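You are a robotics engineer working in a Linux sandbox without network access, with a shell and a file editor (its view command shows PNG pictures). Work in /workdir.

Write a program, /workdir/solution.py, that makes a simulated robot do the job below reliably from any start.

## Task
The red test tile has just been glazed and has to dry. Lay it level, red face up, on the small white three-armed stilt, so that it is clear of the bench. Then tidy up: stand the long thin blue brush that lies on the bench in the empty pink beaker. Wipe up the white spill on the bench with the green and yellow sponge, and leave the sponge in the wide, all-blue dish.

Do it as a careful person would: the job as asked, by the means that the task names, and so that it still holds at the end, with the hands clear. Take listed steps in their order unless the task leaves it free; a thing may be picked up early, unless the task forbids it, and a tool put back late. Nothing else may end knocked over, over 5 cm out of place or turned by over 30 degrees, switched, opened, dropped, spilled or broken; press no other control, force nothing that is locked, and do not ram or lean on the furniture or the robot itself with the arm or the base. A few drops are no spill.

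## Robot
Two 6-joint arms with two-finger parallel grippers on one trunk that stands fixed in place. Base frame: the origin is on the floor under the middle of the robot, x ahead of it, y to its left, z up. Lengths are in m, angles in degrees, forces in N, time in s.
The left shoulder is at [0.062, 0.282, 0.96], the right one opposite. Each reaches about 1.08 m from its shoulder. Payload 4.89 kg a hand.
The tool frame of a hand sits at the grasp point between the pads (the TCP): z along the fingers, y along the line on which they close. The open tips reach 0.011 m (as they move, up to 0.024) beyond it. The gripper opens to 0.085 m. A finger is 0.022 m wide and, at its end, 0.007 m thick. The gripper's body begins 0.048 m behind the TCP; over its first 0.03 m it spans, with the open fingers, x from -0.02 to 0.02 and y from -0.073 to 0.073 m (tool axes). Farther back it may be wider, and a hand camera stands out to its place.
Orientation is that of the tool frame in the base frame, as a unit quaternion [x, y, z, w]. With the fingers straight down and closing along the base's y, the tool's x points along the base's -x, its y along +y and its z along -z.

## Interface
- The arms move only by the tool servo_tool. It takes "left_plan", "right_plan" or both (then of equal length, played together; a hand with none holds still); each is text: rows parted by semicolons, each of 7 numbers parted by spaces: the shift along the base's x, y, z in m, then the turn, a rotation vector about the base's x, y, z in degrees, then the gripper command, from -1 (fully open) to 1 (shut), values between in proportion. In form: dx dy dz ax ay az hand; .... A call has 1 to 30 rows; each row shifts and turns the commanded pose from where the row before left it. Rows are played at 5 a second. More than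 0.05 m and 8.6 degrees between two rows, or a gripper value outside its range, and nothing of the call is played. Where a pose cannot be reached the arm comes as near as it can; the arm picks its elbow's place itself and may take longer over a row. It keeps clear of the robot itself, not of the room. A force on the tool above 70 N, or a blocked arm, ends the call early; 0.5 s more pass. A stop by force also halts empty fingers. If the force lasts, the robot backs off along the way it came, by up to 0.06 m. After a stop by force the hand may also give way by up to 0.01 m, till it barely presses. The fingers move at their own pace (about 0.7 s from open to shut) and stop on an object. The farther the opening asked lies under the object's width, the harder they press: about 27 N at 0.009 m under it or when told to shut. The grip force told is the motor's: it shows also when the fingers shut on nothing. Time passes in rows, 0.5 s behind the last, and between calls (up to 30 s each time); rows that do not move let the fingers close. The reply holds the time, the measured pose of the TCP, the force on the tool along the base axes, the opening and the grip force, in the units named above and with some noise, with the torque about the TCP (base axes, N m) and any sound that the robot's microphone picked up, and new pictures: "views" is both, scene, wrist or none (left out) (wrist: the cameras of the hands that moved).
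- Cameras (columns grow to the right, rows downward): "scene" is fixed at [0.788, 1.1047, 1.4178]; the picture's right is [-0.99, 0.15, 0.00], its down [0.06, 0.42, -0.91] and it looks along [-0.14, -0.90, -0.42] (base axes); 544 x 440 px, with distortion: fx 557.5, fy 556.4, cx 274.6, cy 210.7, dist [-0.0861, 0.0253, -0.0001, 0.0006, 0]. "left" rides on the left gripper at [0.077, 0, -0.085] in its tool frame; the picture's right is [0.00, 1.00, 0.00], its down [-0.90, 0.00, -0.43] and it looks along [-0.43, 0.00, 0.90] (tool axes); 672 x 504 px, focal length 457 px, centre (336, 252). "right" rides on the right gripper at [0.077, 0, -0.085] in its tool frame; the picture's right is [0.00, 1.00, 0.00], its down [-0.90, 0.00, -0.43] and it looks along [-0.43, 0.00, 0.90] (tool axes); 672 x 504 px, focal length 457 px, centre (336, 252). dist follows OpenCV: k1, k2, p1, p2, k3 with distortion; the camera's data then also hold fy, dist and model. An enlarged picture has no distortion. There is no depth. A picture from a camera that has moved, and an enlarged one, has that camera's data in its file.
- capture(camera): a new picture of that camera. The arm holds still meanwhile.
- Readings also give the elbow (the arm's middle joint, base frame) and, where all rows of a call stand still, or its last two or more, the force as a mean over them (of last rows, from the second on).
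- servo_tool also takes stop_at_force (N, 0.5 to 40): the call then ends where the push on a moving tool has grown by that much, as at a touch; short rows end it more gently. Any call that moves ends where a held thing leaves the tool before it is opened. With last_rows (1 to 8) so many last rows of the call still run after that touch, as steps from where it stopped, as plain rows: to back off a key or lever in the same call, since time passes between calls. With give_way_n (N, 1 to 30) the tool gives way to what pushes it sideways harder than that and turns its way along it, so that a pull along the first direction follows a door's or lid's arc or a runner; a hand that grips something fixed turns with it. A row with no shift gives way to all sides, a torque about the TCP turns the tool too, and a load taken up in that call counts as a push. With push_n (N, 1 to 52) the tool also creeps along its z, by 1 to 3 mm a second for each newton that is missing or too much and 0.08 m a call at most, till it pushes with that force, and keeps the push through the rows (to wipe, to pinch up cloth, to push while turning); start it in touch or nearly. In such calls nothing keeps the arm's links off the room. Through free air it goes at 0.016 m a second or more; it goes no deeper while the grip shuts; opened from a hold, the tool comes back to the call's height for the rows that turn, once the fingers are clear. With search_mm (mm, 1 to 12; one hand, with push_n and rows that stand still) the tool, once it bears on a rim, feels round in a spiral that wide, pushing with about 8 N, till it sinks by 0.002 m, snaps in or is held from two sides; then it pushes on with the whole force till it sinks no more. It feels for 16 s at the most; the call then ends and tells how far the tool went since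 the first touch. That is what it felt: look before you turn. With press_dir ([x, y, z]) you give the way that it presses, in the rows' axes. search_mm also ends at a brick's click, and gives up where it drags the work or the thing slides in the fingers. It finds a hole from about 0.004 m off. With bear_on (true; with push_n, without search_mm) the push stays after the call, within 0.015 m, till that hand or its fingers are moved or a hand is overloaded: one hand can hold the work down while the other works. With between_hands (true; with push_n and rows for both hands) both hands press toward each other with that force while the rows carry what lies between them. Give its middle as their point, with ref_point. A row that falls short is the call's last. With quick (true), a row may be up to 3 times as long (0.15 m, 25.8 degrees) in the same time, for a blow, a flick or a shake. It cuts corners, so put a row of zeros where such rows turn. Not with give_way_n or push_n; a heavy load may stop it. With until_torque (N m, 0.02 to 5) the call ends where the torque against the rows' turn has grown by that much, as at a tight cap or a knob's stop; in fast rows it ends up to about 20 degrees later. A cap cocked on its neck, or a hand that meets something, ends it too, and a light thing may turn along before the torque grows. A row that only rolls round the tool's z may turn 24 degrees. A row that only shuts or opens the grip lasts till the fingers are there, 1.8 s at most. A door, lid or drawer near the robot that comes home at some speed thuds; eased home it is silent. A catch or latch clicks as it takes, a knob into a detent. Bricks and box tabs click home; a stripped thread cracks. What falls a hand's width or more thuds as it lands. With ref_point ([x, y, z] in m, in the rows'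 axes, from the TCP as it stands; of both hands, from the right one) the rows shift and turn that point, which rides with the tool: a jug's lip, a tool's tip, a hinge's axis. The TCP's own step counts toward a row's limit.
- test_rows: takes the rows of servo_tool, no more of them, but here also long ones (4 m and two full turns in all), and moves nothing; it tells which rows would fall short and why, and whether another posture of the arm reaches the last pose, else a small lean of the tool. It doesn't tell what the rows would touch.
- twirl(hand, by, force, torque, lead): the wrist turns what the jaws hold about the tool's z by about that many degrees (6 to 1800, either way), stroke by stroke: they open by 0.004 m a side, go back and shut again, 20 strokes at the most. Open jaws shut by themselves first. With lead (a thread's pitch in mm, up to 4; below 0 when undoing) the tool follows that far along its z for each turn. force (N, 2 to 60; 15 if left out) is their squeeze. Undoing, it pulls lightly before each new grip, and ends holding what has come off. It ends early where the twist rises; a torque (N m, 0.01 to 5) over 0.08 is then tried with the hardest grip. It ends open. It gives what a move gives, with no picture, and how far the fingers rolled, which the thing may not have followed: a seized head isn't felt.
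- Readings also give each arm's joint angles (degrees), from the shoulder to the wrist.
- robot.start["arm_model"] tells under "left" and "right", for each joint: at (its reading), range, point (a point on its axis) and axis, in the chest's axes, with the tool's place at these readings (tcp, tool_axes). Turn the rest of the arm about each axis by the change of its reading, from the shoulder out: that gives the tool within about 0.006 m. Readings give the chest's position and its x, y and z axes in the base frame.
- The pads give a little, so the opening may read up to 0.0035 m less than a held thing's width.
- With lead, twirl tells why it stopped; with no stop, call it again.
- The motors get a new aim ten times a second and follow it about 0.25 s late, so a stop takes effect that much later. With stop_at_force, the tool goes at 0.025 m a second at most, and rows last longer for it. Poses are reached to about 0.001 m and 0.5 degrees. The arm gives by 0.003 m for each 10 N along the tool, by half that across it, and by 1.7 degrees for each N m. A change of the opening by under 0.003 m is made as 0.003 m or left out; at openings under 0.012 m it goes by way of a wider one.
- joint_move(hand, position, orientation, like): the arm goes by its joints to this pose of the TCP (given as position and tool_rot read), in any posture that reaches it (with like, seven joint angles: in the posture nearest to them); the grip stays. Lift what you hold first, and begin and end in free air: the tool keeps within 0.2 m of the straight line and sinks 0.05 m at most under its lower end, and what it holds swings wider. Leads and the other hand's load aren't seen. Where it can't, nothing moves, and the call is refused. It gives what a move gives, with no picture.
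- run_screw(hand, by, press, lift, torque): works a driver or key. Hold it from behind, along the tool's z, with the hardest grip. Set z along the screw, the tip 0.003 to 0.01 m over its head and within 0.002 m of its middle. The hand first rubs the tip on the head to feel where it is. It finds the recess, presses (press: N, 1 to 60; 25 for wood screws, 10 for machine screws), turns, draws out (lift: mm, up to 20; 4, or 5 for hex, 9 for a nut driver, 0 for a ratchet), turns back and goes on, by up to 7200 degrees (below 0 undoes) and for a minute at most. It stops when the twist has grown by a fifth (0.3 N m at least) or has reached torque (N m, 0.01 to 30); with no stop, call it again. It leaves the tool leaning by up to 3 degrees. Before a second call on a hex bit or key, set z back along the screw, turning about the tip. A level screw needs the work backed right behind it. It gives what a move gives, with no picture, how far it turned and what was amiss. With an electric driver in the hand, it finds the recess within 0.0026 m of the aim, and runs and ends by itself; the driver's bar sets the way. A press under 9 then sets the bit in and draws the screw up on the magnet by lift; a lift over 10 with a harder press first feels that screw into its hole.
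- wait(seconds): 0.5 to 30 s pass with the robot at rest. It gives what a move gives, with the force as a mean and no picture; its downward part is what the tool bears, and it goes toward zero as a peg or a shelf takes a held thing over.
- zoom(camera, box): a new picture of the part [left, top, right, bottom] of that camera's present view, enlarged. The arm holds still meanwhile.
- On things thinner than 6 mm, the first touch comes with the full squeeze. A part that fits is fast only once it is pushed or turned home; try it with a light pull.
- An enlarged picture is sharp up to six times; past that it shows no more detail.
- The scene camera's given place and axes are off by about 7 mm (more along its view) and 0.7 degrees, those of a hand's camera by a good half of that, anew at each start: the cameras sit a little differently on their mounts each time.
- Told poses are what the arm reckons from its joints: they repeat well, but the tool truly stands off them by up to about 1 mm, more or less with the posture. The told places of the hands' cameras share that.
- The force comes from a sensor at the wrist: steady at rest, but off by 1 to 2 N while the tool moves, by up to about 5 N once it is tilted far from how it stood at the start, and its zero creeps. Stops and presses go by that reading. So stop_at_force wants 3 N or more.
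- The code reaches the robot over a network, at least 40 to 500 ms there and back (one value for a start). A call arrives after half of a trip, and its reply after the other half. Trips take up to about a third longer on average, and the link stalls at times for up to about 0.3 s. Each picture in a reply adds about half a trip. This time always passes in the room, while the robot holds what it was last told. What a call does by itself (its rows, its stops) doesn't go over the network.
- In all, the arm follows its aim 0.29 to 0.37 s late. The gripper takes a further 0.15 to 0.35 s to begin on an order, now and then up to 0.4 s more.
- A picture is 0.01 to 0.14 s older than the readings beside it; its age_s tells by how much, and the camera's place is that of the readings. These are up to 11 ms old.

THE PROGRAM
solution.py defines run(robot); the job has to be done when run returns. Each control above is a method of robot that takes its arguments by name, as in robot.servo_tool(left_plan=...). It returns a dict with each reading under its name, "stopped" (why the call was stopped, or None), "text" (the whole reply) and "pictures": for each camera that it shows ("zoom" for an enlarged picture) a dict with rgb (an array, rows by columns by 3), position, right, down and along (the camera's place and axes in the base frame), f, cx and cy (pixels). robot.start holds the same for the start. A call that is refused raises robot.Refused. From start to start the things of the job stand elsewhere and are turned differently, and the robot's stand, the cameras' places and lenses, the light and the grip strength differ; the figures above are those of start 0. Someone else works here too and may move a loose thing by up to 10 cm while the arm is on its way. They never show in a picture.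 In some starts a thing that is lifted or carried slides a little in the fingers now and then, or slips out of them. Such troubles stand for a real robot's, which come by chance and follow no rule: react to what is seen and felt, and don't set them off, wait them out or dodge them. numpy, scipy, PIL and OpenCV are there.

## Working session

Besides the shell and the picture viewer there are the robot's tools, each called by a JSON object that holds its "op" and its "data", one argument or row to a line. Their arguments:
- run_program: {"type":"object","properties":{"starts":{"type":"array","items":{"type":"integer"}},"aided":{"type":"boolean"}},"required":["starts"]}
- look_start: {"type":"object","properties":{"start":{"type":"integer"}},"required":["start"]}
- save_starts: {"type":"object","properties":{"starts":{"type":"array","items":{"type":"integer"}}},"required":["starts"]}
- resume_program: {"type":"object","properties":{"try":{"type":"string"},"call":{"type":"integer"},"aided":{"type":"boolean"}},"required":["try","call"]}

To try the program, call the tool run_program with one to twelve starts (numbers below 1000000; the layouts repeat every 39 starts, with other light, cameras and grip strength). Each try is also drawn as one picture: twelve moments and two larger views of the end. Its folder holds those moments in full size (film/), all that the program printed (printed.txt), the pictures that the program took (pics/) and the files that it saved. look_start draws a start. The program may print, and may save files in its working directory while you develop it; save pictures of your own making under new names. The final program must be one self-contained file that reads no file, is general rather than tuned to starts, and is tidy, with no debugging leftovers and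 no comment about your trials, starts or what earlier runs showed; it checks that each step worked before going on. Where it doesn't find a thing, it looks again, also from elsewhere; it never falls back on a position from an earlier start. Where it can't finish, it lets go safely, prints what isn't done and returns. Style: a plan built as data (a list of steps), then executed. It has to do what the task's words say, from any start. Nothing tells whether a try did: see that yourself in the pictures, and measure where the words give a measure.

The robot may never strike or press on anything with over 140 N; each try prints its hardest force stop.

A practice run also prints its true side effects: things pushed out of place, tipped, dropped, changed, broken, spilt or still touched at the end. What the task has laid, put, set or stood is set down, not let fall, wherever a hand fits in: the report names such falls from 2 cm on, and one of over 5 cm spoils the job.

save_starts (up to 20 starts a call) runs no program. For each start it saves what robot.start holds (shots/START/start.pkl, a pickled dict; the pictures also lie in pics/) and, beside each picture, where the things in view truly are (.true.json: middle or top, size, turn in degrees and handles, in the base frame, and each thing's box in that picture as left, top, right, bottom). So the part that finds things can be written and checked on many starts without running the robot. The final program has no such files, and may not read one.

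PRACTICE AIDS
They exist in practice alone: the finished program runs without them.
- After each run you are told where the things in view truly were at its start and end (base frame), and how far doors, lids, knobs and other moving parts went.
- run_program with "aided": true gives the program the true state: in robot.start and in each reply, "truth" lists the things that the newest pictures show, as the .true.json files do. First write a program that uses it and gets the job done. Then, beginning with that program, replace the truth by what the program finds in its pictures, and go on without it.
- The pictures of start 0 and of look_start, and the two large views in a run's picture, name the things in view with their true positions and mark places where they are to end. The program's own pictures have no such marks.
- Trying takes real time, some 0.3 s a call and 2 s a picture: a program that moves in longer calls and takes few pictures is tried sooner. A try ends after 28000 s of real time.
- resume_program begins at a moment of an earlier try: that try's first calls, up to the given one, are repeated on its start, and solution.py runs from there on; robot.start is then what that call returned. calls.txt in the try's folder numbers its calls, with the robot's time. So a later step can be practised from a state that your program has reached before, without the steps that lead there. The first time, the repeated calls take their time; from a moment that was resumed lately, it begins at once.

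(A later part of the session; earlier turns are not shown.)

```bash
cd /workdir; cat dev/parts/00_head.py dev/parts/10_geom.py dev/parts/20_vision.py
```

```text
"""Tile onto the stilt, brush into the beaker, spill wiped up, sponge into the dish.

Everything is found in the pictures of the hand cameras. Moves are planned against a
model of the arms and of the bench machines, and contacts are made by touch.
Lengths are in m and angles in degrees. A hand pose is (x, y, z, yaw, pitch, roll); a
place on the bench is (x, y, yaw).
"""
from copy import copy
from dataclasses import dataclass

import cv2
import numpy as np
from scipy import ndimage
from scipy.sparse.csgraph import dijkstra
from scipy.spatial.transform import Rotation

BENCH = 0.88
OPEN = 0.085
CAMERA_AT = np.array([0.077, 0.0, -0.085])
CAMERA_AXES = np.array([(0.0, 1.0, 0.0), (-0.903, 0.0, -0.429), (-0.429, 0.0, 0.903)]).T
UP = np.array([0.0, 0.0, 1.0])

TILE = (0.070, 0.050, 0.009)
SPONGE = (0.090, 0.060, 0.032)
STILT_HEIGHT = 0.008
BRUSH_LENGTH, BRUSH_RADIUS = 0.200, 0.0035
BEAKER_RADIUS, BEAKER_HEIGHT, BEAKER_FLOOR = 0.0435, 0.104, 0.008
DISH_RADIUS, DISH_HEIGHT, DISH_FLOOR = 0.072, 0.030, 0.010


class Trouble(Exception):
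    """A step did not go as planned and has to be taken up again."""


# ---------------------------------------------------------------- geometry

def turn(axis, degrees):
    """Rotation matrices about a base axis (0, 1 or 2)."""
    angle = np.radians(np.asarray(degrees, float))
    i, j = (axis + 1) % 3, (axis + 2) % 3
    matrix = np.zeros(angle.shape + (3, 3))
    matrix[..., axis, axis] = 1
    matrix[..., i, i] = matrix[..., j, j] = np.cos(angle)
    matrix[..., j, i] = np.sin(angle)
    matrix[..., i, j] = -np.sin(angle)
    return matrix


def frame(axes=np.eye(3), origin=np.zeros(3)):
    """4 x 4 frames from their axes (as columns) and origins."""
    origin = np.asarray(origin, float)
    frames = np.zeros(np.broadcast_shapes(axes.shape[:-2], origin.shape[:-1]) + (4, 4))
    frames[..., :3, :3], frames[..., :3, 3], frames[..., 3, 3] = axes, origin, 1
    return frames


def hand_frame(pose):
    """The tool frame at a pose. All angles zero: fingers down, camera on the robot's side.

    A positive pitch swings the fingers away from the camera's side; roll leans them about
    the level line that yaw points along.
    """
    pose = np.asarray(pose, float)
    return frame(turn(2, pose[..., 3]) @ turn(0, pose[..., 5]) @ turn(1, 180 - pose[..., 4]), pose[..., :3])


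def pose_of(frames):
    angles = (np.arctan2(-frames[..., 0, 1], frames[..., 1, 1]),
              np.arctan2(-frames[..., 2, 0], -frames[..., 2, 2]),
              np.arcsin(np.clip(frames[..., 2, 1], -1, 1)))
    return np.concatenate([frames[..., :3, 3], np.degrees(np.stack(angles, -1))], -1)


def bench_frame(place, height=0.0):
    """The frame of a thing at a place: on its underside, with x along its length."""
    place = np.asarray(place, float)
    return frame(turn(2, place[..., 2]), place * (1, 1, 0) + (BENCH + height) * UP)


def place_of(frames):
    yaw = np.degrees(np.arctan2(frames[..., 1, 0], frames[..., 0, 0]))
    return np.stack([frames[..., 0, 3], frames[..., 1, 3], yaw], -1)


def located(frames, points):
    """Points given in a frame (or in each of many), seen from outside it."""
    return points @ np.swapaxes(frames[..., :3, :3], -1, -2) + frames[..., None, :3, 3]


def shifted(pose, shift):
    moved = np.array(pose, float)
    moved[..., :3] += shift
    return moved


def backed(pose, distance):
    """A pose drawn back along the fingers."""
    return shifted(pose, -distance * hand_frame(pose)[..., :3, 2])


def wrap(degrees, period=360):
    return (degrees + period / 2) % period - period / 2


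def grid(*values):
    """All combinations of the given values, one to a row."""
    return np.stack(np.meshgrid(*values, indexing="ij"), -1).reshape(-1, len(values)).astype(float)


def line(start, end, count):
    return np.linspace(np.asarray(start, float), np.asarray(end, float), count)


def dot(a, b):
    return np.sum(a * b, -1)


def apart(a, b):
    return np.linalg.norm(np.asarray(a)[..., :2] - np.asarray(b)[..., :2], axis=-1)


def climb(score, start, step, rounds=6):
    """Pattern search for the best score near start; score takes many rows at once."""
    best, step = np.array(start, float), np.array(step, float)
    moves = grid(*[(0, -1, 1) if size else (0,) for size in step])
    for _ in range(rounds):
        for _ in range(8):
            scores = score(best + moves * step)
            pick = int(np.argmax(scores))
            best = best + moves[pick] * step
            if pick == 0:
                break
        step = step / 2
    return best, float(scores[pick])


# ---------------------------------------------------------------- the shape of hands and arms

def tip_reach(opening):
    """How far the fingertips reach beyond the TCP."""
    return float(np.interp(opening, (0.022, 0.035, 0.046, 0.0595, 0.072, 0.085),
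                           (0.0242, 0.023, 0.0215, 0.019, 0.0153, 0.011)))


def tip_corners(opening):
    half = opening / 2
    return grid((-0.011, 0.011), (-half - 0.007, -half, half, half + 0.007), (tip_reach(opening),))


def balls(start, end, radius, count):
    return np.column_stack([line(start, end, count), np.full(count, radius)])


def finger_balls(opening):
    """Balls (x, y, z, radius) that fill the two fingers, in the tool frame."""
    half, tip, share = opening / 2, tip_reach(opening), opening / OPEN
    elbow = (half + 0.020, tip - 0.048)
    knuckle = (0.051 + 0.011 * share ** 0.5, -0.060 - 0.026 * share)
    parts = []
    for side in (-1, 1):
        for x in (-0.006, 0.006):
            parts.append(balls((x, side * (half + 0.004), tip - 0.005),
                               (x, side * (half + 0.006), tip - 0.033), 0.0055, 4))
            parts.append(balls((x, side * elbow[0], elbow[1]),
                               (x, side * knuckle[0], knuckle[1]), 0.013, 4))
        parts.append(balls((0, side * (half + 0.006), tip - 0.052), (0, side * 0.02, -0.075), 0.018, 3))
    return np.vstack(parts)


BODY_BALLS = np.vstack([
    balls((0, -0.012, -0.072), (0, 0.012, -0.072), 0.024, 2),
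    balls((0, 0, -0.120), (0, 0, -0.272), 0.041, 7),
    balls((0.079, 0, -0.100), (0.079, 0, -0.100), 0.021, 1),
    balls((0.045, 0, -0.118), (0.062, 0, -0.110), 0.012, 2),
    balls((-0.044, -0.01, -0.094), (-0.044, 0.01, -0.094), 0.018, 2),
])

LOAD_BALLS = {
    "tile": grid(np.linspace(-0.029, 0.029, 6), np.linspace(-0.019, 0.019, 4), (0.0045,), (0.007,)),
    "sponge": grid(np.linspace(-0.032, 0.032, 4), (-0.016, 0, 0.016), (0.016,), (0.017,)),
    "brush": balls((-0.096, 0, BRUSH_RADIUS), (0.096, 0, BRUSH_RADIUS), 0.004, 17),
}


def moved_balls(frames, parts):
    centres = located(frames, parts[:, :3])
    return np.concatenate([centres, np.broadcast_to(parts[:, 3:], centres.shape[:-1] + (1,))], -1)


class Linkage:
    """The kinematics of one arm (side 1 is left, -1 right), elbow up."""
    UPPER, FORE, SIDESTEP, WRIST, HAND = 0.425, 0.392, 0.134, 0.100, 0.242

    def __init__(self, side):
        self.side, self.base = side, np.array([0.06, 0.42 * side, 0.96])

    def swing(self, frames):
        """The arm's heading, and how far ahead of and above the shoulder the wrist is."""
        x, y, z = np.moveaxis(frames[..., :3, 3] - self.HAND * frames[..., :3, 2] - self.base, -1, 0)
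        ahead = np.sqrt(np.maximum(x * x + y * y - self.SIDESTEP ** 2, 1e-6))
        return np.degrees(np.arctan2(y, x) + self.side * np.arctan2(self.SIDESTEP, ahead)), ahead, z

    def poses(self, frames):
        """Poses of tool frames, with the yaw counted so that the last joint is in its range."""
        poses, heading = pose_of(frames), self.swing(frames)[0]
        poses[..., 3] = heading + wrap(poses[..., 3] - heading)
        return poses

    def posture(self, poses):
        """For each pose: the degrees left to the nearest joint limit, and balls along the links."""
        frames = hand_frame(poses)
        tool_x, tool_z = frames[:, :3, 0], frames[:, :3, 2]
        heading, ahead, height = self.swing(frames)
        out, across, _ = np.moveaxis(turn(2, heading), -1, 0)
        tilt = np.arctan2(-dot(tool_z, out), -tool_z[:, 2])
        wrist_axis = np.cos(tilt)[:, None] * out - np.sin(tilt)[:, None] * UP
        ahead, height = ahead - self.WRIST * np.cos(tilt), height + self.WRIST * np.sin(tilt)
        cosine = (ahead ** 2 + height ** 2 - self.UPPER ** 2 - self.FORE ** 2) / (2 * self.UPPER * self.FORE)
        bend = np.arccos(np.clip(cosine, -1, 1))
        rise = np.arctan2(height, ahead) + np.arctan2(self.FORE * np.sin(bend), self.UPPER + self.FORE * np.cos(bend))
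        twist = np.degrees(np.arctan2(dot(tool_x, np.cross(tool_z, wrist_axis)), -dot(tool_x, wrist_axis)))
        twist = poses[:, 3] - heading + wrap(twist - poses[:, 3] + heading)
        nod = 90 + np.degrees(bend - rise - tilt)
        slack = np.min([np.degrees(bend) - 12, 145 - np.degrees(bend), 168 - np.abs(twist), nod + 45, 200 - nod,
                        65 - np.degrees(np.abs(np.arcsin(dot(tool_z, across)))), 80 - np.abs(heading)], 0)
        elbow = self.base + self.UPPER * (np.cos(rise)[:, None] * out + np.sin(rise)[:, None] * UP)
        wrist = self.base + ahead[:, None] * out + height[:, None] * UP
        inward = -self.side * across
        corner = wrist + self.SIDESTEP * inward
        links = [(elbow - 0.02 * inward, elbow + 0.15 * inward, 0.062, 3), (elbow, wrist, 0.048, 9),
                 (wrist - 0.03 * inward, corner, 0.043, 5),
                 (corner - 0.03 * wrist_axis, corner + self.WRIST * wrist_axis, 0.043, 4)]
        parts = [np.dstack([np.linspace(start, end, count, axis=1), np.full((len(poses), count), radius)])
                 for start, end, radius, count in links]
        return slack, np.concatenate(parts + [moved_balls(frames, BODY_BALLS)], 1)


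# ---------------------------------------------------------------- seeing

WOOD = np.array([0.80, 0.66, 0.45], np.float32)


def ramp(value, low, high):
    return np.clip((value - low) / (high - low), 0, 1)


COLOURS = {
    "red": lambda r, g, b: ramp((r - np.maximum(g, b)) / r, 0.25, 0.65),
    "blue": lambda r, g, b: ramp((b - r) / (b + r + 0.05), 0.02, 0.34),
    "cool": lambda r, g, b: ramp((b - r) / (b + r + 0.05), -0.22, 0.12),
    "green": lambda r, g, b: ramp((g - np.maximum(r, b)) / (g + 0.03), -0.08, 0.20),
    "yellow": lambda r, g, b: ramp(1 - b / g, 0.40, 0.65) * ramp(g / r, 0.6, 0.75),
    "white": lambda r, g, b: ramp(b / r, 0.62, 0.86) * ramp(b / r, 1.5, 1.2) * ramp(b, 0.35, 0.55),
    "pink": lambda r, g, b: (ramp((r - g) / (np.abs(r - b) + 0.03), 0.36, 0.54)
                             * ramp(g / r, 0.3, 0.45) * ramp(b / r, 0.95, 0.8)),
    "light": lambda r, g, b: np.log(g + b) / 0.22,
}


class View:
    """One picture of a hand camera, with colours taken relative to the bench's wood."""

    def __init__(self, picture, tool, mount_error, in_the_way):
        self.eye = picture["position"] + tool[:3, :3] @ mount_error
        self.axes = np.column_stack([picture[key] for key in ("right", "down", "along")])
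        self.focal, self.centre = picture["f"], np.array([picture["cx"], picture["cy"]]) - 0.5
        rgb = cv2.GaussianBlur(picture["rgb"].astype(np.float32) / 255, (0, 0), 0.6) + 0.01
        self.hidden = np.zeros(rgb.shape[:2], np.uint8)
        points = located(tool, in_the_way[:, :3])
        depths = np.maximum((points - self.eye) @ self.axes[:, 2], 0.02)
        for pixel, radius in zip(self.project(points), in_the_way[:, 3] * self.focal / depths):
            cv2.circle(self.hidden, tuple(int(v) for v in pixel), int(radius * 1.1) + 2, 1, -1)
        r, g, b = np.moveaxis(rgb, -1, 0)
        woody = (r > 0.3) & (g > 0.7 * r) & (g < 1.02 * r) & (b > 0.35 * r) & (b < 0.9 * g)
        woody &= np.abs(self.cast(np.stack(np.indices(r.shape)[::-1], -1), BENCH) - self.eye).max(-1) < 0.8
        self.rgb = rgb * WOOD / (np.median(rgb[woody], 0) if woody.mean() > 0.05 else WOOD)
        self.maps = {}

    def lowered(self, height):
        """The same view with the bench's level raised, for things that lie on something."""
        view = copy(self)
        view.eye = self.eye - height * UP
        return view

    def project(self, points):
        local = (points - self.eye) @ self.axes
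        return self.centre + self.focal * local[..., :2] / np.maximum(local[..., 2:], 1e-3)

    def cast(self, pixels, height):
        """Where the rays through these pixels meet a level plane."""
        rays = (pixels - self.centre) / self.focal @ self.axes[:, :2].T + self.axes[:, 2]
        return self.eye + rays * (height - self.eye[2]) / np.minimum(rays[..., 2:], -1e-3)

    def sample(self, colour, points):
        """How much of a colour shows at points; NaN where unseen."""
        if colour not in self.maps:
            amount = COLOURS[colour](*np.moveaxis(self.rgb, -1, 0))
            self.maps[colour] = np.where(self.hidden, np.nan, amount).astype(np.float32)
        pixels = np.clip(self.project(points), -10, 10000).astype(np.float32)
        rows = pixels.reshape(-1, *pixels.shape[-2:])
        return cv2.remap(self.maps[colour], rows, None, cv2.INTER_LINEAR, borderValue=np.nan).reshape(points.shape[:-1])

    def plan_view(self, colour, area, height, cell):
        """A colour seen from above over area (x0, x1, y0, y1): the cells' points and amounts."""
        x, y = np.meshgrid(np.arange(area[0], area[1], cell), np.arange(area[2], area[3], cell))
        points = np.dstack([x, y, np.full(x.shape, BENCH + height)])
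        return points, self.sample(colour, points)

    def match(self, probes, frames):
        """How well probes fit in each of the frames (-1 to 1), and the share of them in sight."""
        fits, shares = [], []
        for probe in probes:
            more, less = located(frames, probe.more), located(frames, probe.less)
            if probe.skirt:
                facing = dot(less - more, self.eye - more)[..., None] > 0
                more, less = (points - facing * probe.skirt * UP for points in (more, less))
            contrast = np.clip(self.sample(probe.colour, more) - self.sample(probe.colour, less), -1, 1)
            fits.append(np.nan_to_num(contrast).mean(-1))
            shares.append(np.isfinite(contrast).mean(-1))
        weights = [probe.weight for probe in probes]
        return np.average(fits, 0, weights), np.average(shares, 0, weights)


@dataclass
class Probe:
    """Pairs of points on a thing, one with more of a colour than the other.

    skirt is how far the colour runs down those sides that face the camera.
    """
    colour: str
    weight: float
    more: np.ndarray
    less: np.ndarray
    skirt: float = 0.0


def edge(colour, weight, points, outward, inside, outside=None, skirt=0.0):
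    """A probe across an edge, with more of the colour inside than outside."""
    more = np.vstack([points - outward * depth for depth in inside])
    less = np.vstack([points + outward * depth for depth in outside or inside])
    return Probe(colour, weight, more, less, skirt)


def outline(corners, height, count, closed=True):
    """Points along an anticlockwise polygon, and the outward direction at each."""
    corners = np.column_stack([corners, np.full(len(corners), height)])
    sides = list(zip(corners, np.roll(corners, -1, 0)))[:None if closed else -1]
    points = np.vstack([line(a, b, count + 2)[1:-1] for a, b in sides])
    outward = np.repeat([np.cross(b - a, UP) / np.linalg.norm(b - a) for a, b in sides], count, 0)
    return points, outward


def rectangle(x0, x1, half):
    return [(x1, half), (x0, half), (x0, -half), (x1, -half)]


def circle(radius, height, count=24):
    outward = turn(2, np.arange(count) * 360 / count)[:, :, 0]
    return outward * radius + UP * height, outward


def tile_probes():
    top = TILE[2]
    label = line((-0.022, -0.006, top), (-0.022, 0.006, top), 7)
    bare = outline(rectangle(-0.035, -0.010, 0.025), top, 5, closed=False)
    return [edge("red", 4, *outline(rectangle(-0.0105, 0.0345, 0.0243), top, 5), (0.0007, 0.002, 0.004)),
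            edge("light", 1, *bare, (0.0015, 0.003)),
            Probe("light", 1, np.vstack([label + (0.007, 0, 0), label - (0.007, 0, 0)]), np.vstack([label, label]))]


def stilt_probes():
    arm = outline([(0.007, -0.0035), (0.030, -0.0035), (0.030, 0.0035), (0.007, 0.0035)],
                  STILT_HEIGHT, 3, closed=False)
    arms = [np.vstack([part @ turn(2, angle).T for angle in (0, 120, 240)]) for part in arm]
    return [edge("white", 1, *arms, (0.002, 0.0035), (0.003, 0.006)),
            edge("light", 1, *arms, (0.001, 0.002, 0.0035), (0.001, 0.002, 0.004))]


def brush_probes():
    """The blue handle runs from the -x end to the dark ferrule; the bristles are at +x."""
    def across(colour, weight, start, end, count):
        axis = np.tile(line((start, 0, BRUSH_RADIUS), (end, 0, BRUSH_RADIUS), count), (2, 1))
        outward = np.repeat([(0, 1, 0), (0, -1, 0)], count, 0)
        return edge(colour, weight, axis, outward, (0, -0.001), (0.007, 0.005))

    ferrule = across("light", 1, 0.058, 0.076, 4)
    ends = np.array([(-0.1, 0, BRUSH_RADIUS), (0.053, 0, BRUSH_RADIUS)])
    return [across("cool", 3, -0.096, 0.049, 12), across("blue", 2, -0.07, 0.049, 8),
            edge("blue", 1, ends, np.array([(-1, 0, 0), (1, 0, 0)]), (0.001, 0.002, 0.004, 0.007, 0.012)),
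            Probe("light", 1, ferrule.less, ferrule.more)]


def beaker_probes():
    rim = circle(BEAKER_RADIUS - 0.003, BEAKER_HEIGHT)
    return [edge("light", 3, *rim, (0.001, 0), (-0.004, -0.007)),
            edge("light", 1, *rim, (0,), (0.005,)),
            edge("pink", 2, *rim, (0.008, 0.025), (0.012, 0.025))]


def face_probes(colour, size, skirt=0.0):
    corners = rectangle(-size[0] / 2, size[0] / 2, size[1] / 2)
    return [edge(colour, 1, *outline(corners, size[2], 5), (0.001, 0.003, 0.007), skirt=skirt)]


def mirrored(*edges):
    """Points along edges (start, end, outward) and their mirror images in y, with directions."""
    sides = [np.array([1, side, 1]) for side in (-1, 1)]
    return (np.vstack([line(start, end, 6) * side for side in sides for start, end, _ in edges]),
            np.repeat([outward * side for side in sides for _, _, outward in edges], 6, 0))


def extruder_probes():
    """The feet and the top plate of the blue stand, about the middle of its front edge."""
    feet = mirrored(((0.005, 0.081, 0.003), (0.08, 0.081, 0.003), (0, 1, 0)),
                    ((0, 0.056, 0.002), (0, 0.078, 0.002), (-1, 0, 0)),
                    ((0.003, 0.053, 0), (0.04, 0.053, 0), (0, -1, 0)))
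    plate = mirrored(((0, 0.02, 0.107), (0, 0.045, 0.107), (0, 0, -1)),
                     ((0.03, 0.061, 0.118), (0.15, 0.061, 0.118), (0, 1, 0)))
    return [edge("cool", 2, *feet, (0.001, 0.003, 0.005), (0.001, 0.003, 0.008)),
            edge("blue", 1, *plate, (0.001, 0.003, 0.006))]


@dataclass
class Shape:
    """How a thing looks: a patch of colour to seed the search, and probes to confirm it."""
    probes: list
    colour: str
    height: float
    patch: float
    yaws: tuple = (0,)
    along: tuple = (-0.004, 0, 0.004)
    across: tuple = (-0.004, 0, 0.004)
    width: float = 0.25
    enough: float = 0.5


WIDE = tuple(np.arange(-0.03, 0.031, 0.003))
SHAPES = {
    "tile": Shape(tile_probes(), "red", TILE[2], 0.018, range(0, 360, 10), (-0.016, -0.012, -0.008), enough=0.55),
    "stilt": Shape(stilt_probes(), "white", STILT_HEIGHT, 0.007, range(0, 120, 8), width=0.022, enough=0.6),
    "brush": Shape(brush_probes(), "cool", BRUSH_RADIUS, 0.002, range(0, 360, 2),
                   tuple(np.arange(-0.04, 0.091, 0.01)), (0,), width=0.016, enough=0.6),
    "beaker": Shape(beaker_probes(), "pink", BEAKER_HEIGHT, 0.025, along=WIDE, across=WIDE, enough=0.45),
    "sponge": Shape(face_probes("green", SPONGE, skirt=0.007), "green", SPONGE[2], 0.022,
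                    range(0, 180, 10), WIDE[6:15:2], WIDE[6:15:2]),
    "dish": Shape([edge("blue", 1, *circle(DISH_RADIUS - 0.002, DISH_HEIGHT), (0.001, 0.003, 0.008))],
                  "blue", DISH_HEIGHT, 0.045, along=WIDE, across=WIDE, enough=0.4),
    "pan": Shape([edge("blue", 1, *circle(0.024, 0.02), (0.001, 0.003, 0.006))], "blue", 0.02, 0.016),
    "plaque": Shape(face_probes("cool", (0.058, 0.058, 0.004)), "cool", 0.004, 0.022, range(0, 90, 10), enough=0.45),
    "spill": Shape([Probe("white", 1, circle(0.036, 0)[0], circle(0.068, 0)[0]),
                    Probe("white", 1, circle(0.028, 0)[0], circle(0.06, 0)[0])], "white", 0, 0.03, enough=0.4),
    "extruder": Shape(extruder_probes(), "blue", 0, 0.02, along=tuple(np.arange(-0.25, 0.02, 0.005)),
                      across=tuple(np.arange(-0.12, 0.121, 0.005)), enough=0.35),
}


def find(shape, view, area, seeds=10):
    """The place in area (x0, x1, y0, y1) where a shape fits a view best, and its score."""
    cell = float(np.clip(shape.patch / 3, 0.0015, 0.005))
    points, amount = view.plan_view(shape.colour, area, shape.height, cell)
    amount = np.nan_to_num(amount)
    patch = shape.patch / cell
    amount = cv2.morphologyEx(amount, cv2.MORPH_TOPHAT, np.ones((int(shape.width / cell),) * 2, np.uint8))
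    blobs = cv2.GaussianBlur(amount, (0, 0), patch) - cv2.GaussianBlur(amount, (0, 0), 2.5 * patch)
    peaks = (blobs == ndimage.maximum_filter(blobs, int(0.03 / cell))) & (blobs > 0.04)
    offsets = grid(shape.along, shape.across, shape.yaws)
    offsets[:, :2] = (turn(2, offsets[:, 2])[:, :2, :2] @ offsets[:, :2, None])[..., 0]

    best = None, 0.0
    for seed in points[peaks][np.argsort(-blobs[peaks])[:seeds]]:
        places = offsets + (seed[0], seed[1], 0)
        for start in places[np.argsort(-view.match(shape.probes, bench_frame(places))[0])[:3]]:
            fit = refit(shape, view, start)
            if fit[1] > best[1] and area[0] < fit[0][0] < area[1] and area[2] < fit[0][1] < area[3]:
                best = fit
    return best


def refit(shape, view, place):
    """The best place for a shape close to the given one, and its score."""
    return climb(lambda places: view.match(shape.probes, bench_frame(places))[0],
                 place, (0.004, 0.004, 4 if len(shape.yaws) > 1 else 0), rounds=5)


def fit_in_space(shape, views, guess, pivot, steps):
    """The best frame for a shape near a guess, and its score.

    steps tells along and about which of the pivot frame's axes the shape is free to move.
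    """
    def frames(moves):
        axes = Rotation.from_rotvec(moves[..., 3:], degrees=True).as_matrix()
        return pivot @ frame(axes, moves[..., :3]) @ np.linalg.inv(pivot) @ guess

    move, score = climb(lambda moves: np.mean([view.match(shape.probes, frames(moves))[0] for view in views], 0),
                        np.zeros(6), steps, rounds=5)
    return frames(move), score


def mount_error(pictures, tool):
    """How far a hand camera sits from its told place, from where its open fingers show."""
    bright = np.max([picture["rgb"].max(-1) for picture in pictures], 0).astype(np.float32)
    bright = np.log(cv2.GaussianBlur(bright, (0, 0), 1.0) + 20)
    picture = pictures[-1]
    axes = tool[:3, :3].T @ np.column_stack([picture[key] for key in ("right", "down", "along")])
    eye = (picture["position"] - tool[:3, 3]) @ tool[:3, :3]
    half, tip = OPEN / 2, tip_reach(OPEN)
    fingers = mirrored(((0.011, half + 0.002, tip), (0.011, half + 0.006, tip), (0, 0, 1)),
                       ((0.007, half, tip), (-0.007, half, tip), (0, -1, 0)),
                       ((-0.011, half, tip - 0.004), (-0.011, half, tip - 0.02), (0, -1, 0)))
    outline_probe = edge("light", 1, *fingers, (0.0002, 0.0005, 0.001))

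    def score(errors):
        def level(points):
            local = (points - eye - errors[:, None]) @ axes
            pixels = (picture["cx"] - 0.5, picture["cy"] - 0.5) + picture["f"] * local[..., :2] / local[..., 2:]
            return cv2.remap(bright, pixels.astype(np.float32), None, cv2.INTER_LINEAR)
        return np.clip(level(outline_probe.less) - level(outline_probe.more), -0.6, 0.6).mean(-1)

    errors = grid(*[np.arange(-0.011, 0.0111, 0.001)] * 3)
    error, fit = climb(score, errors[np.argmax(score(errors))], [0.0005] * 3, rounds=3)
    return error if fit > 0.3 else np.zeros(3)
```

```bash
cd /workdir; cat dev/parts/30_world.py dev/parts/40_arm.py dev/parts/50_choose.py
```

```text
# ---------------------------------------------------------------- the workshop

def block(x0, x1, y0, y1, top, bottom=0.0):
    """A solid is (x, y, yaw, half length, half width, corner radius, bottom, top)."""
    return ((x0 + x1) / 2, (y0 + y1) / 2, 0, (x1 - x0) / 2, (y1 - y0) / 2, 0, bottom, top)


def post(x, y, radius, top, bottom=0.0):
    return (x, y, 0, 0, 0, radius, bottom, top)


def lever(foot, tip, y, radius):
    """A rod that leans from foot (x, height) to tip, as a stack of posts."""
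    ends = line(foot, tip, 7)
    return [post((a[0] + b[0]) / 2, y, radius, b[1], a[1]) for a, b in zip(ends, ends[1:])]


# The fittings of the bench, measured from the middle of the extruder's front edge.
FITTINGS = np.array([
    # extruder
    block(0, 0.203, -0.082, 0.082, 0.006), block(0, 0.203, -0.061, 0.061, 0.12),
    block(0.01, 0.195, -0.035, 0.035, 0.215), block(0.045, 0.195, -0.03, 0.03, 0.335),
    post(0.07, 0, 0.012, 0.385), *lever((0.105, 0.29), (0.01, 0.58), -0.043, 0.02),
    # tile press
    block(-0.005, 0.195, 0.195, 0.365, 0.017), block(0.013, 0.136, 0.218, 0.342, 0.033),
    post(0.162, 0.223, 0.015, 0.21), post(0.162, 0.337, 0.015, 0.21),
    block(0.038, 0.113, 0.23, 0.33, 0.105, 0.088), block(0.045, 0.145, 0.252, 0.308, 0.21, 0.145),
    block(0.142, 0.182, 0.205, 0.355, 0.21, 0.155), post(0.075, 0.28, 0.011, 0.26),
    *lever((0.11, 0.162), (0.025, 0.475), 0.238, 0.018),
    # banding wheel, pug mill, wedging slab with its lumps and jars, clay scraps, back board
    post(0.08, 0.55, 0.08, 0.085), post(0.08, 0.55, 0.112, 0.085, 0.05),
    block(-0.02, 0.19, -0.8, -0.223, 0.045), block(-0.03, 0.27, -0.9, -0.37, 0.35),
    block(-0.335, 0.27, 0.72, 1.2, 0.022), block(-0.3, 0.27, 0.81, 1.2, 0.14),
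    post(-0.31, -0.37, 0.035, 0.06), post(-0.24, -0.47, 0.045, 0.06), block(-0.16, -0.05, -0.54, -0.42, 0.06),
    block(0.27, 0.4, -1.2, 1.2, 0.17),
])
WORK_AREA = np.array([-0.42, 0.24, -0.44, 0.75])
BENCH_TOP = block(0.25, 2, -2, 2, 0, -BENCH)
BODIES = {
    "tile": block(-0.035, 0.035, -0.025, 0.025, 0.018),
    "stilt": post(0, 0, 0.031, STILT_HEIGHT),
    "brush": block(-0.1, 0.1, -0.004, 0.004, 0.008),
    "beaker": post(0, 0, BEAKER_RADIUS, BEAKER_HEIGHT),
    "sponge": block(-0.045, 0.045, -0.03, 0.03, SPONGE[2]),
    "dish": post(0, 0, DISH_RADIUS, DISH_HEIGHT),
    "pan": post(0, 0, 0.031, 0.022),
    "spill": post(0, 0, 0.055, 0.0005),
    "plaque": block(-0.033, 0.033, -0.033, 0.033, 0.015),
}
STANDING_BRUSH = post(0, 0, 0.09, 0.2, 0.1)
SEATS = {"tile": ("stilt", STILT_HEIGHT), "sponge": ("dish", DISH_FLOOR)}


def distance(points, solids):
    """From each point to the nearest of the solids; below zero inside one."""
    x, y, yaw, half_x, half_y, radius, bottom, top = np.array(solids, np.float32).T
    points = points.astype(np.float32)
    dx, dy, height = points[..., 0, None] - x, points[..., 1, None] - y, points[..., 2, None] - BENCH
    cos, sin = np.cos(np.radians(yaw)), np.sin(np.radians(yaw))
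    u, v = np.abs(dx * cos + dy * sin) - half_x, np.abs(dy * cos - dx * sin) - half_y

    def beyond(a, b):
        return np.sqrt(np.maximum(a, 0) ** 2 + np.maximum(b, 0) ** 2) + np.minimum(np.maximum(a, b), 0)

    return beyond(beyond(u, v) - radius, np.maximum(bottom - height, height - top)).min(-1)


class World:
    """What is known of the bench: where the extruder stands, and where the loose things lie."""

    def __init__(self):
        self.anchor = None
        self.places = {}
        self.bodies = dict(BODIES)

    @property
    def area(self):
        return WORK_AREA + np.repeat(self.anchor[:2], 2)

    def over_bench(self, poses):
        return poses[..., 0] > self.area[0] + 0.06

    def seat(self, name):
        """What a thing lies on, and how high above the bench."""
        base, height = SEATS.get(name, (None, 0))
        if base in self.places and name in self.places and apart(self.places[name], self.places[base]) < 0.04:
            return base, height
        return "bench", 0.0

    def frame(self, name):
        return bench_frame(self.places[name], self.seat(name)[1])

    def fittings(self):
        return [] if self.anchor is None else list(FITTINGS + np.pad(self.anchor[:2], (0, 6)))

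    def things(self, without=()):
        return [(*place, *self.bodies[name][3:]) for name, place in self.places.items() if name not in without]

    def solids(self, without=()):
        return self.fittings() + self.things(without) + ([] if "bench" in without else [BENCH_TOP])

    def clearance(self, linkage, poses, front, touching=()):
        """The free room round an arm at each pose; below zero where it can't be there.

        front holds the balls of the fingers and their load, which may meet what is in touching.
        """
        shape, poses = poses.shape[:-1], poses.reshape(-1, 6)
        slack, links = linkage.posture(poses)
        room = 0.006 + 0.002 * slack
        for parts, without in ((moved_balls(hand_frame(poses), front), touching), (links, ())):
            rows = room > -0.01
            gaps = distance(parts[rows, :, :3], self.solids(without)) - parts[rows, :, 3]
            room[rows] = np.minimum(room[rows], gaps.min(-1))
        return room.reshape(shape)

    def route(self, linkage, start, goal, front, loaded):
        """Poses to go through from start to goal, on a short way that keeps its distance."""
        nodes = [start, goal]
        for end in (start, goal):
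            for via in (shifted(end, 0.05 * UP), shifted(end, 0.14 * UP), backed(end, 0.08), backed(end, 0.2)):
                nodes += [via, shifted(via, (-0.15, 0, 0)), np.array([*via[:3], *(start + goal - end)[3:]])]
        random = np.random.default_rng(0)
        nodes = np.vstack([nodes, shifted(line(start, goal, 120), (-0.06, 0, 0.06))
                           + random.normal(size=(120, 6)) * (0.1, 0.08, 0.06, 40, 20, 4)])
        room = self.clearance(linkage, nodes, front)
        usable = (room > 0.012) & (self.over_bench(nodes) if loaded else True)
        usable[:2] = True
        nodes, room = nodes[usable], room[usable]
        costs = travel_cost(nodes[:, None], nodes) + 0.05
        tried = set()
        while len(tried) < 1500:
            lengths, before = dijkstra(costs, indices=0, return_predecessors=True)
            if np.isinf(lengths[1]):
                break
            path = [1]
            while path[0]:
                path.insert(0, before[path[0]])
            untried = [leg for leg in zip(path, path[1:]) if leg not in tried]
            if not untried:
                return nodes[path[1:]]
            for a, b in untried:
                tried.add((a, b))
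                along = self.clearance(linkage, line(nodes[a], nodes[b], int(costs[a, b] / 0.012)), front)
                passable = along.min() >= min(room[a], room[b], 0.012) - 0.002
                costs[a, b] *= 1 + 60 * np.maximum(0.04 - along, 0).mean() if passable else np.inf
        raise Trouble("there is no free way for the arm")


def travel_cost(a, b):
    return np.linalg.norm((np.asarray(a) - b) * (1, 1, 1, 0.002, 0.004, 0.004), axis=-1)


# ---------------------------------------------------------------- moving an arm

@dataclass
class Load:
    """A held thing: its frame in the tool's, and the opening read when it was gripped."""
    name: str
    frame: np.ndarray
    width: float


class Arm:
    def __init__(self, robot, name):
        self.robot, self.name = robot, name
        self.linkage = Linkage(1 if name == "left" else -1)
        self.opening, self.load, self.mount_error = OPEN, None, np.zeros(3)
        self.read(robot.start)

    def read(self, reply):
        """Take in a reply's readings; gives why the call was stopped, if it was."""
        axes = Rotation.from_quat(reply[f"{self.name}_tool_rot"]).as_matrix()
        self.frame = frame(axes, reply[f"{self.name}_position"])
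        self.pose = self.linkage.poses(self.frame)
        self.width = reply[f"{self.name}_grip_width"]
        self.squeeze = reply[f"{self.name}_finger_force"]
        self.force = np.array(reply[f"{self.name}_contact_force"])
        return reply["stopped"]

    @property
    def front(self):
        return front_balls(self.width, self.load)

    @property
    def holding(self):
        if self.load is None:
            return False
        return self.squeeze > 1.5 if self.load.name == "sponge" else self.width > max(self.load.width - 0.004, 0.003)

    def play(self, poses, **options):
        frames = hand_frame(np.vstack([self.pose, poses]))
        turns = Rotation.from_matrix(frames[1:, :3, :3] @ np.swapaxes(frames[:-1, :3, :3], 1, 2))
        rows = np.column_stack([np.diff(frames[:, :3, 3], axis=0), turns.as_rotvec(degrees=True),
                                np.full(len(poses), 1 - 2 * self.opening / OPEN)])
        plan = ";".join(" ".join(f"{value:.5f}" for value in row) for row in rows)
        try:
            return self.read(self.robot.servo_tool(**{f"{self.name}_plan": plan}, **options))
        except self.robot.Refused as refusal:
            raise Trouble(f"a move was refused ({refusal})") from refusal

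    def glide(self, goal, stride, **options):
        """Go straight to a pose by so much a row; gives why the arm stopped, if it did."""
        for _ in range(20):
            way = np.abs(goal - self.pose)
            count = int(max(np.linalg.norm(way[:3]) / stride, way[3:].sum() / min(250 * stride, 8))) + 1
            stopped = self.play(line(self.pose, goal, count + 1)[1:31], **options)
            if stopped or count <= 30:
                return stopped
        return "it makes no headway"

    def move(self, goal, stride=None, **options):
        stopped = self.glide(goal, stride or (0.022 if self.load else 0.04), **options)
        if stopped or travel_cost(self.pose, goal) > 0.015:
            raise Trouble(f"the {self.name} hand did not get to its pose ({stopped or 'it fell short'})")

    def touch(self, goal, force=4, stride=0.0015):
        """Creep toward a pose till the hand meets something; tells whether it did."""
        stopped = self.glide(goal, stride, stop_at_force=force)
        if stopped and "force" not in stopped:
            raise Trouble(f"the {self.name} hand was stopped ({stopped})")
        return bool(stopped)

    def set_opening(self, opening):
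        if opening != self.opening:
            self.opening = opening
            self.play([self.pose] * 3)

    def picture(self):
        self.read(self.robot.wait(seconds=0.5))
        return self.robot.capture(camera=self.name)["pictures"][self.name]

    def view(self, of_load=False):
        picture = self.picture()
        return View(picture, self.frame, self.mount_error, finger_balls(self.width) if of_load else self.front)


def front_balls(opening, load=None):
    """Balls that fill the fingers and what they hold, in the tool frame."""
    carried = [moved_balls(load.frame, LOAD_BALLS[load.name])] if load else []
    return np.vstack([finger_balls(opening), *carried])


# ---------------------------------------------------------------- choosing grips and viewpoints

@dataclass
class Handling:
    """How a thing is gripped: the openings before, on and asked of it, and the tips' height."""
    approach: float
    width: float
    asked: float
    top: float
    tip_height: float
    yaws: tuple
    pitches: tuple
    along: tuple = (0,)
    rolls: tuple = (0,)
    cost: float = 0.0


TILE_PITCHES = (0, -10, 10, -20, 20, -30, 30)
HANDLINGS = {
    "tile": [Handling(0.070, TILE[1], 0, TILE[2], 0.0012, (0, 180), TILE_PITCHES),
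             Handling(OPEN, TILE[0], 0, TILE[2], 0.0012, (90, 270), TILE_PITCHES, cost=0.006)],
    "brush": [Handling(0.026, 0.007, 0, 0.007, 0.0006, (0, 180), TILE_PITCHES, (0.036, 0.026), (0, -7, 7)),
              Handling(0.02, 0.007, 0, 0.007, 0.0004, (0, 180), TILE_PITCHES, (0, -0.03, -0.055, -0.076, 0.05),
                       (0, -7, 7, -13, 13), cost=0.01)],
    "sponge": [Handling(0.078, 0.046, 0.040, SPONGE[2], 0.010, (0, 180), tuple(range(-40, 41, 10)), (0, -0.01, 0.01))],
}


@dataclass
class Grip:
    """A tool frame in the frame of the thing that it grips."""
    handling: Handling
    frame: np.ndarray
    cost: float

    @property
    def standoff(self):
        """How far the hand is drawn back when its tips are just clear of the thing."""
        return (self.handling.top - self.handling.tip_height + 0.016) / -self.frame[2, 2]


def grips_on(name):
    """The ways to grip a thing, with the pads' bearing part where it is meant to be."""
    grips = []
    for handling in HANDLINGS[name]:
        pad = grid(np.linspace(-0.011, 0.011, 12), (0,), tip_reach(handling.width) - np.linspace(0, 0.035, 36))
        for yaw, pitch, roll, along in grid(handling.yaws, handling.pitches, handling.rolls, handling.along):
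            tool = hand_frame((0, 0, 0, yaw, pitch, roll))
            tool[2, 3] = handling.tip_height - located(tool, tip_corners(handling.width))[:, 2].min()
            points = located(tool, pad)
            tool[:2, 3] = (along, 0) - points[points[:, 2] < handling.top, :2].mean(0)
            cost = (handling.cost + 0.001 * abs(roll) + 0.3 * abs(along - handling.along[0])
                    + 0.0001 * abs(pitch) + 0.008 * (pitch / max(handling.pitches)) ** 2)
            grips.append(Grip(handling, tool, cost))
    return grips


@dataclass
class Goal:
    """The frames at which a thing may be put on a base, and how far the hand comes down and draws back."""
    frames: np.ndarray
    base: str
    hover: float
    retreat: float = 0.05


YAWS = np.arange(-180, 180, 15)
LEAST_ROOM, AMPLE_ROOM = 0.005, 0.025


def goal_at(base, place):
    """Where the thing that belongs on or in base has to get, given the base's place."""
    places = grid(place[:1], place[1:2], YAWS)
    if base == "beaker":
        lean = frame(turn(1, -70), (-0.014, 0, 0.002)) @ frame(turn(0, (0, -25, 25)))
        standing = lean @ frame(origin=(BRUSH_LENGTH / 2, 0, -BRUSH_RADIUS))
        return Goal((bench_frame(places, BEAKER_FLOOR)[:, None] @ standing).reshape(-1, 4, 4), base, 0.125, 0.14)
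    height, hover = {"stilt": (STILT_HEIGHT, 0.015), "dish": (DISH_FLOOR, 0.035)}.get(base, (0, 0.02))
    return Goal(bench_frame(places, height), base, hover)


def room_to_grip(world, arm, name, grip):
    """The pose for a grip, and the free room on the way in to it."""
    pose = arm.linkage.poses(world.frame(name) @ grip.frame)
    way = line(pose, backed(pose, grip.standoff + 0.015), 4)
    front = finger_balls(grip.handling.approach)
    return pose, world.clearance(arm.linkage, way, front, (name, world.seat(name)[0], "bench", "spill")).min()


def room_to_put(world, arm, load, goal):
    """The poses that put a load at a goal's frames, and the free room on the way down to each."""
    poses = arm.linkage.poses(goal.frames @ np.linalg.inv(load.frame))
    ways = np.stack([shifted(poses, share * goal.hover * UP) for share in (0, 0.5, 1)]
                    + [backed(poses, share * goal.retreat) for share in (0.5, 1)], 1)
    front = np.vstack([front_balls(load.width, load), finger_balls(load.width + 0.025)])
    room = world.clearance(arm.linkage, ways, front, (load.name, goal.base, "bench", "spill")).min(1)
    if goal.base == "beaker":
        room = np.minimum(room, 2 * (poses[:, 2] - BENCH - BEAKER_HEIGHT - 0.008))
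    return poses, room


def best_grip(world, arms, name, goals):
    """The arm and grip with the most room, both where the thing lies and at all its goals."""
    options = [(room_to_grip(world, arm, name, grip), arm, grip) for arm in arms for grip in grips_on(name)]
    options = [(min(room, AMPLE_ROOM), grip.cost + 0.004 * travel_cost(pose, arm.pose), arm, grip)
               for (pose, room), arm, grip in options if room > LEAST_ROOM]
    best, best_merit = None, -np.inf
    for room, cost, arm, grip in sorted(options, key=lambda option: option[1] - option[0]):
        if room - cost <= best_merit:
            break
        load = Load(name, np.linalg.inv(grip.frame), grip.handling.width)
        room = min([room] + [room_to_put(world, arm, load, goal)[1].max() for goal in goals])
        if room > LEAST_ROOM and room - cost > best_merit:
            best, best_merit = (arm, grip), room - cost
    return best


def best_drag(world, arms, name):
    """An arm and the poses between which its shut fingers draw a thing out into the open."""
    place, top = world.places[name], world.bodies[name][-1]
    lengths, bearings = grid(np.arange(0.08, 0.3, 0.04), np.arange(110, 251, 5)).T
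    shifts = lengths[:, None] * turn(2, bearings)[..., 0]
    lying = moved_balls(bench_frame(place), LOAD_BALLS[name])
    swept = lying[:, :3] + np.linspace(0.15, 1, 10)[:, None, None, None] * shifts[:, None]
    gaps = (np.minimum(distance(swept, world.fittings()) + 0.012, distance(swept, world.things((name,))) - 0.006)
            - lying[:, 3]).min(-1)
    merits = np.minimum(gaps[-1], 0.06) + 3 * np.minimum(gaps.min(0), 0.02) - 0.1 * apart(place + shifts, (0.6, -0.1))
    tools = hand_frame(grid((0,), (0,), (0,), YAWS, (20, 35, 45, 55), (0,)))
    tips = located(tools, tip_corners(0))
    tools[:, :2, 3] = place[:2] - tips.mean(1)[:, :2]
    tools[:, 2, 3] = BENCH + top - tips[..., 2].min(1)
    for pick in [i for i in np.argsort(-merits) if gaps[:, i].min() > min(0, gaps[0].max() - 0.002)]:
        options = []
        for arm in arms:
            poses = arm.linkage.poses(tools)
            ways = np.stack([shifted(poses, 0.025 * UP)] + [shifted(poses, share * shifts[pick])
                                                            for share in np.linspace(0, 1, 8)], 1)
            room = world.clearance(arm.linkage, ways, finger_balls(0), (name,)).min(1)
            merit = np.minimum(room, AMPLE_ROOM) - 0.004 * travel_cost(poses, arm.pose) - 0.0001 * poses[:, 4]
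            options += [(merit[i], arm, poses[i]) for i in np.flatnonzero(room > LEAST_ROOM)]
        if options:
            _, arm, pose = max(options, key=lambda option: option[0])
            return arm, pose, shifted(pose, shifts[pick])
    raise Trouble(f"the {name} is out of reach")


def open_place(world, name, near):
    """A place on the bench for a thing, near a point and well clear of everything else."""
    x0, x1, y0, y1 = world.area
    places = grid(np.arange(x0 + 0.13, x1, 0.02), np.arange(y0, y1, 0.02), (0,))
    gaps = distance(places + BENCH * UP, world.solids((name, "bench")))
    return places[np.argmax(np.minimum(gaps, BODIES[name][3] + 0.055) - 0.15 * apart(places, near))]


def best_viewpoint(world, arm, points, reach, subject=None, near=None, attitudes=None, unlike=()):
    """The pose from which an arm's camera sees points best from about reach away, and its merit.

    The pose keeps close to near, if given, and looks from another side than the eyes in unlike.
    """
    if attitudes is None:
        attitudes = grid(YAWS[::2], (-25, -10, 5, 20, 35), (0,))
    aims = grid((6, 15, 24), (0, -12, 12, -24, 24) if arm.load else (0,), reach * np.array([1, 1.25, 1.6]))
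    targets = CAMERA_AT + (turn(1, -aims[:, 0]) @ turn(0, aims[:, 1]))[..., 2] * aims[:, 2:]
    axes = hand_frame(np.pad(attitudes, ((0, 0), (3, 0))))[:, None, :3, :3]
    frames = frame(axes, points.mean(0) - (axes @ targets[..., None])[..., 0]).reshape(-1, 4, 4)
    poses = arm.linkage.poses(frames)
    room = world.clearance(arm.linkage, poses, arm.front)
    usable = (room > 0.012) & (world.over_bench(poses) if arm.load else True)
    if not usable.any():
        return None, -np.inf
    frames, poses, room = frames[usable], poses[usable], room[usable]
    rays = located(np.linalg.inv(frames), points) - CAMERA_AT
    right, down, along = np.moveaxis(rays @ CAMERA_AXES, -1, 0)
    seen = (np.abs(right) < 0.68 * along) & (np.abs(down) < 0.5 * along)
    front = arm.front[:, :3] - CAMERA_AT
    passing = dot(front, front) - (rays @ front.T) ** 2 / dot(rays, rays)[..., None]
    seen &= (passing > (1.2 * arm.front[:, 3]) ** 2).all(-1)
    eyes = located(frames, CAMERA_AT[None])
    solids = world.solids((subject, "bench", "spill"))
    seen &= np.all([distance(points + share * (eyes - points), solids) > 0.003
                    for share in (0.05, 0.12, 0.2, 0.3, 0.4, 0.5, 0.6, 0.75)], 0)
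    sights = eyes[:, 0] - points.mean(0)
    lengths = np.linalg.norm(sights, axis=1)
    merit = (2.5 * seen.mean(1) + 4 * np.minimum(room, 0.05) - 0.25 * lengths / reach + 0.6 * sights[:, 2] / lengths
             - (0.4 * travel_cost(poses, arm.pose) if near is None else 0.6 * travel_cost(poses, near)))
    for eye in unlike:
        earlier = (eye - points.mean(0)) / np.linalg.norm(eye - points.mean(0))
        merit -= 0.5 * ramp(sights @ earlier / lengths, 0.75, 1)
    return poses[np.argmax(merit)], merit.max()


def wiping_way(world, arm, stain, overshoot):
    """Poses that take the held sponge to and fro over the stained points, and their free room."""
    options = []
    for yaw in YAWS:
        turned = bench_frame((*stain.mean(0)[:2], yaw))
        local = located(np.linalg.inv(turned), stain)[:, :2]
        inset = np.array(SPONGE[:2]) / 2 - (overshoot, 0.03 + overshoot / 2)
        low, high = local.min(0) + inset, local.max(0) - inset
        low, high = np.minimum(low, (low + high) / 2), np.maximum(high, (low + high) / 2)
        lanes = np.linspace(low[0], high[0], int((high[0] - low[0]) / 0.03) + 2)
        corners = [(x, y, 0) for x in lanes for y in (low[1], high[1], low[1])]
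        poses = arm.linkage.poses(turned @ frame(origin=corners) @ np.linalg.inv(arm.load.frame))
        way = np.vstack([line(a, b, 4) for a, b in zip(poses, poses[1:])])
        room = world.clearance(arm.linkage, way, arm.front, ("bench", "spill")).min()
        options.append((min(room, 0.04) - 0.02 * travel_cost(poses[0], arm.pose), poses, room))
    return max(options, key=lambda option: option[0])[1:]
```

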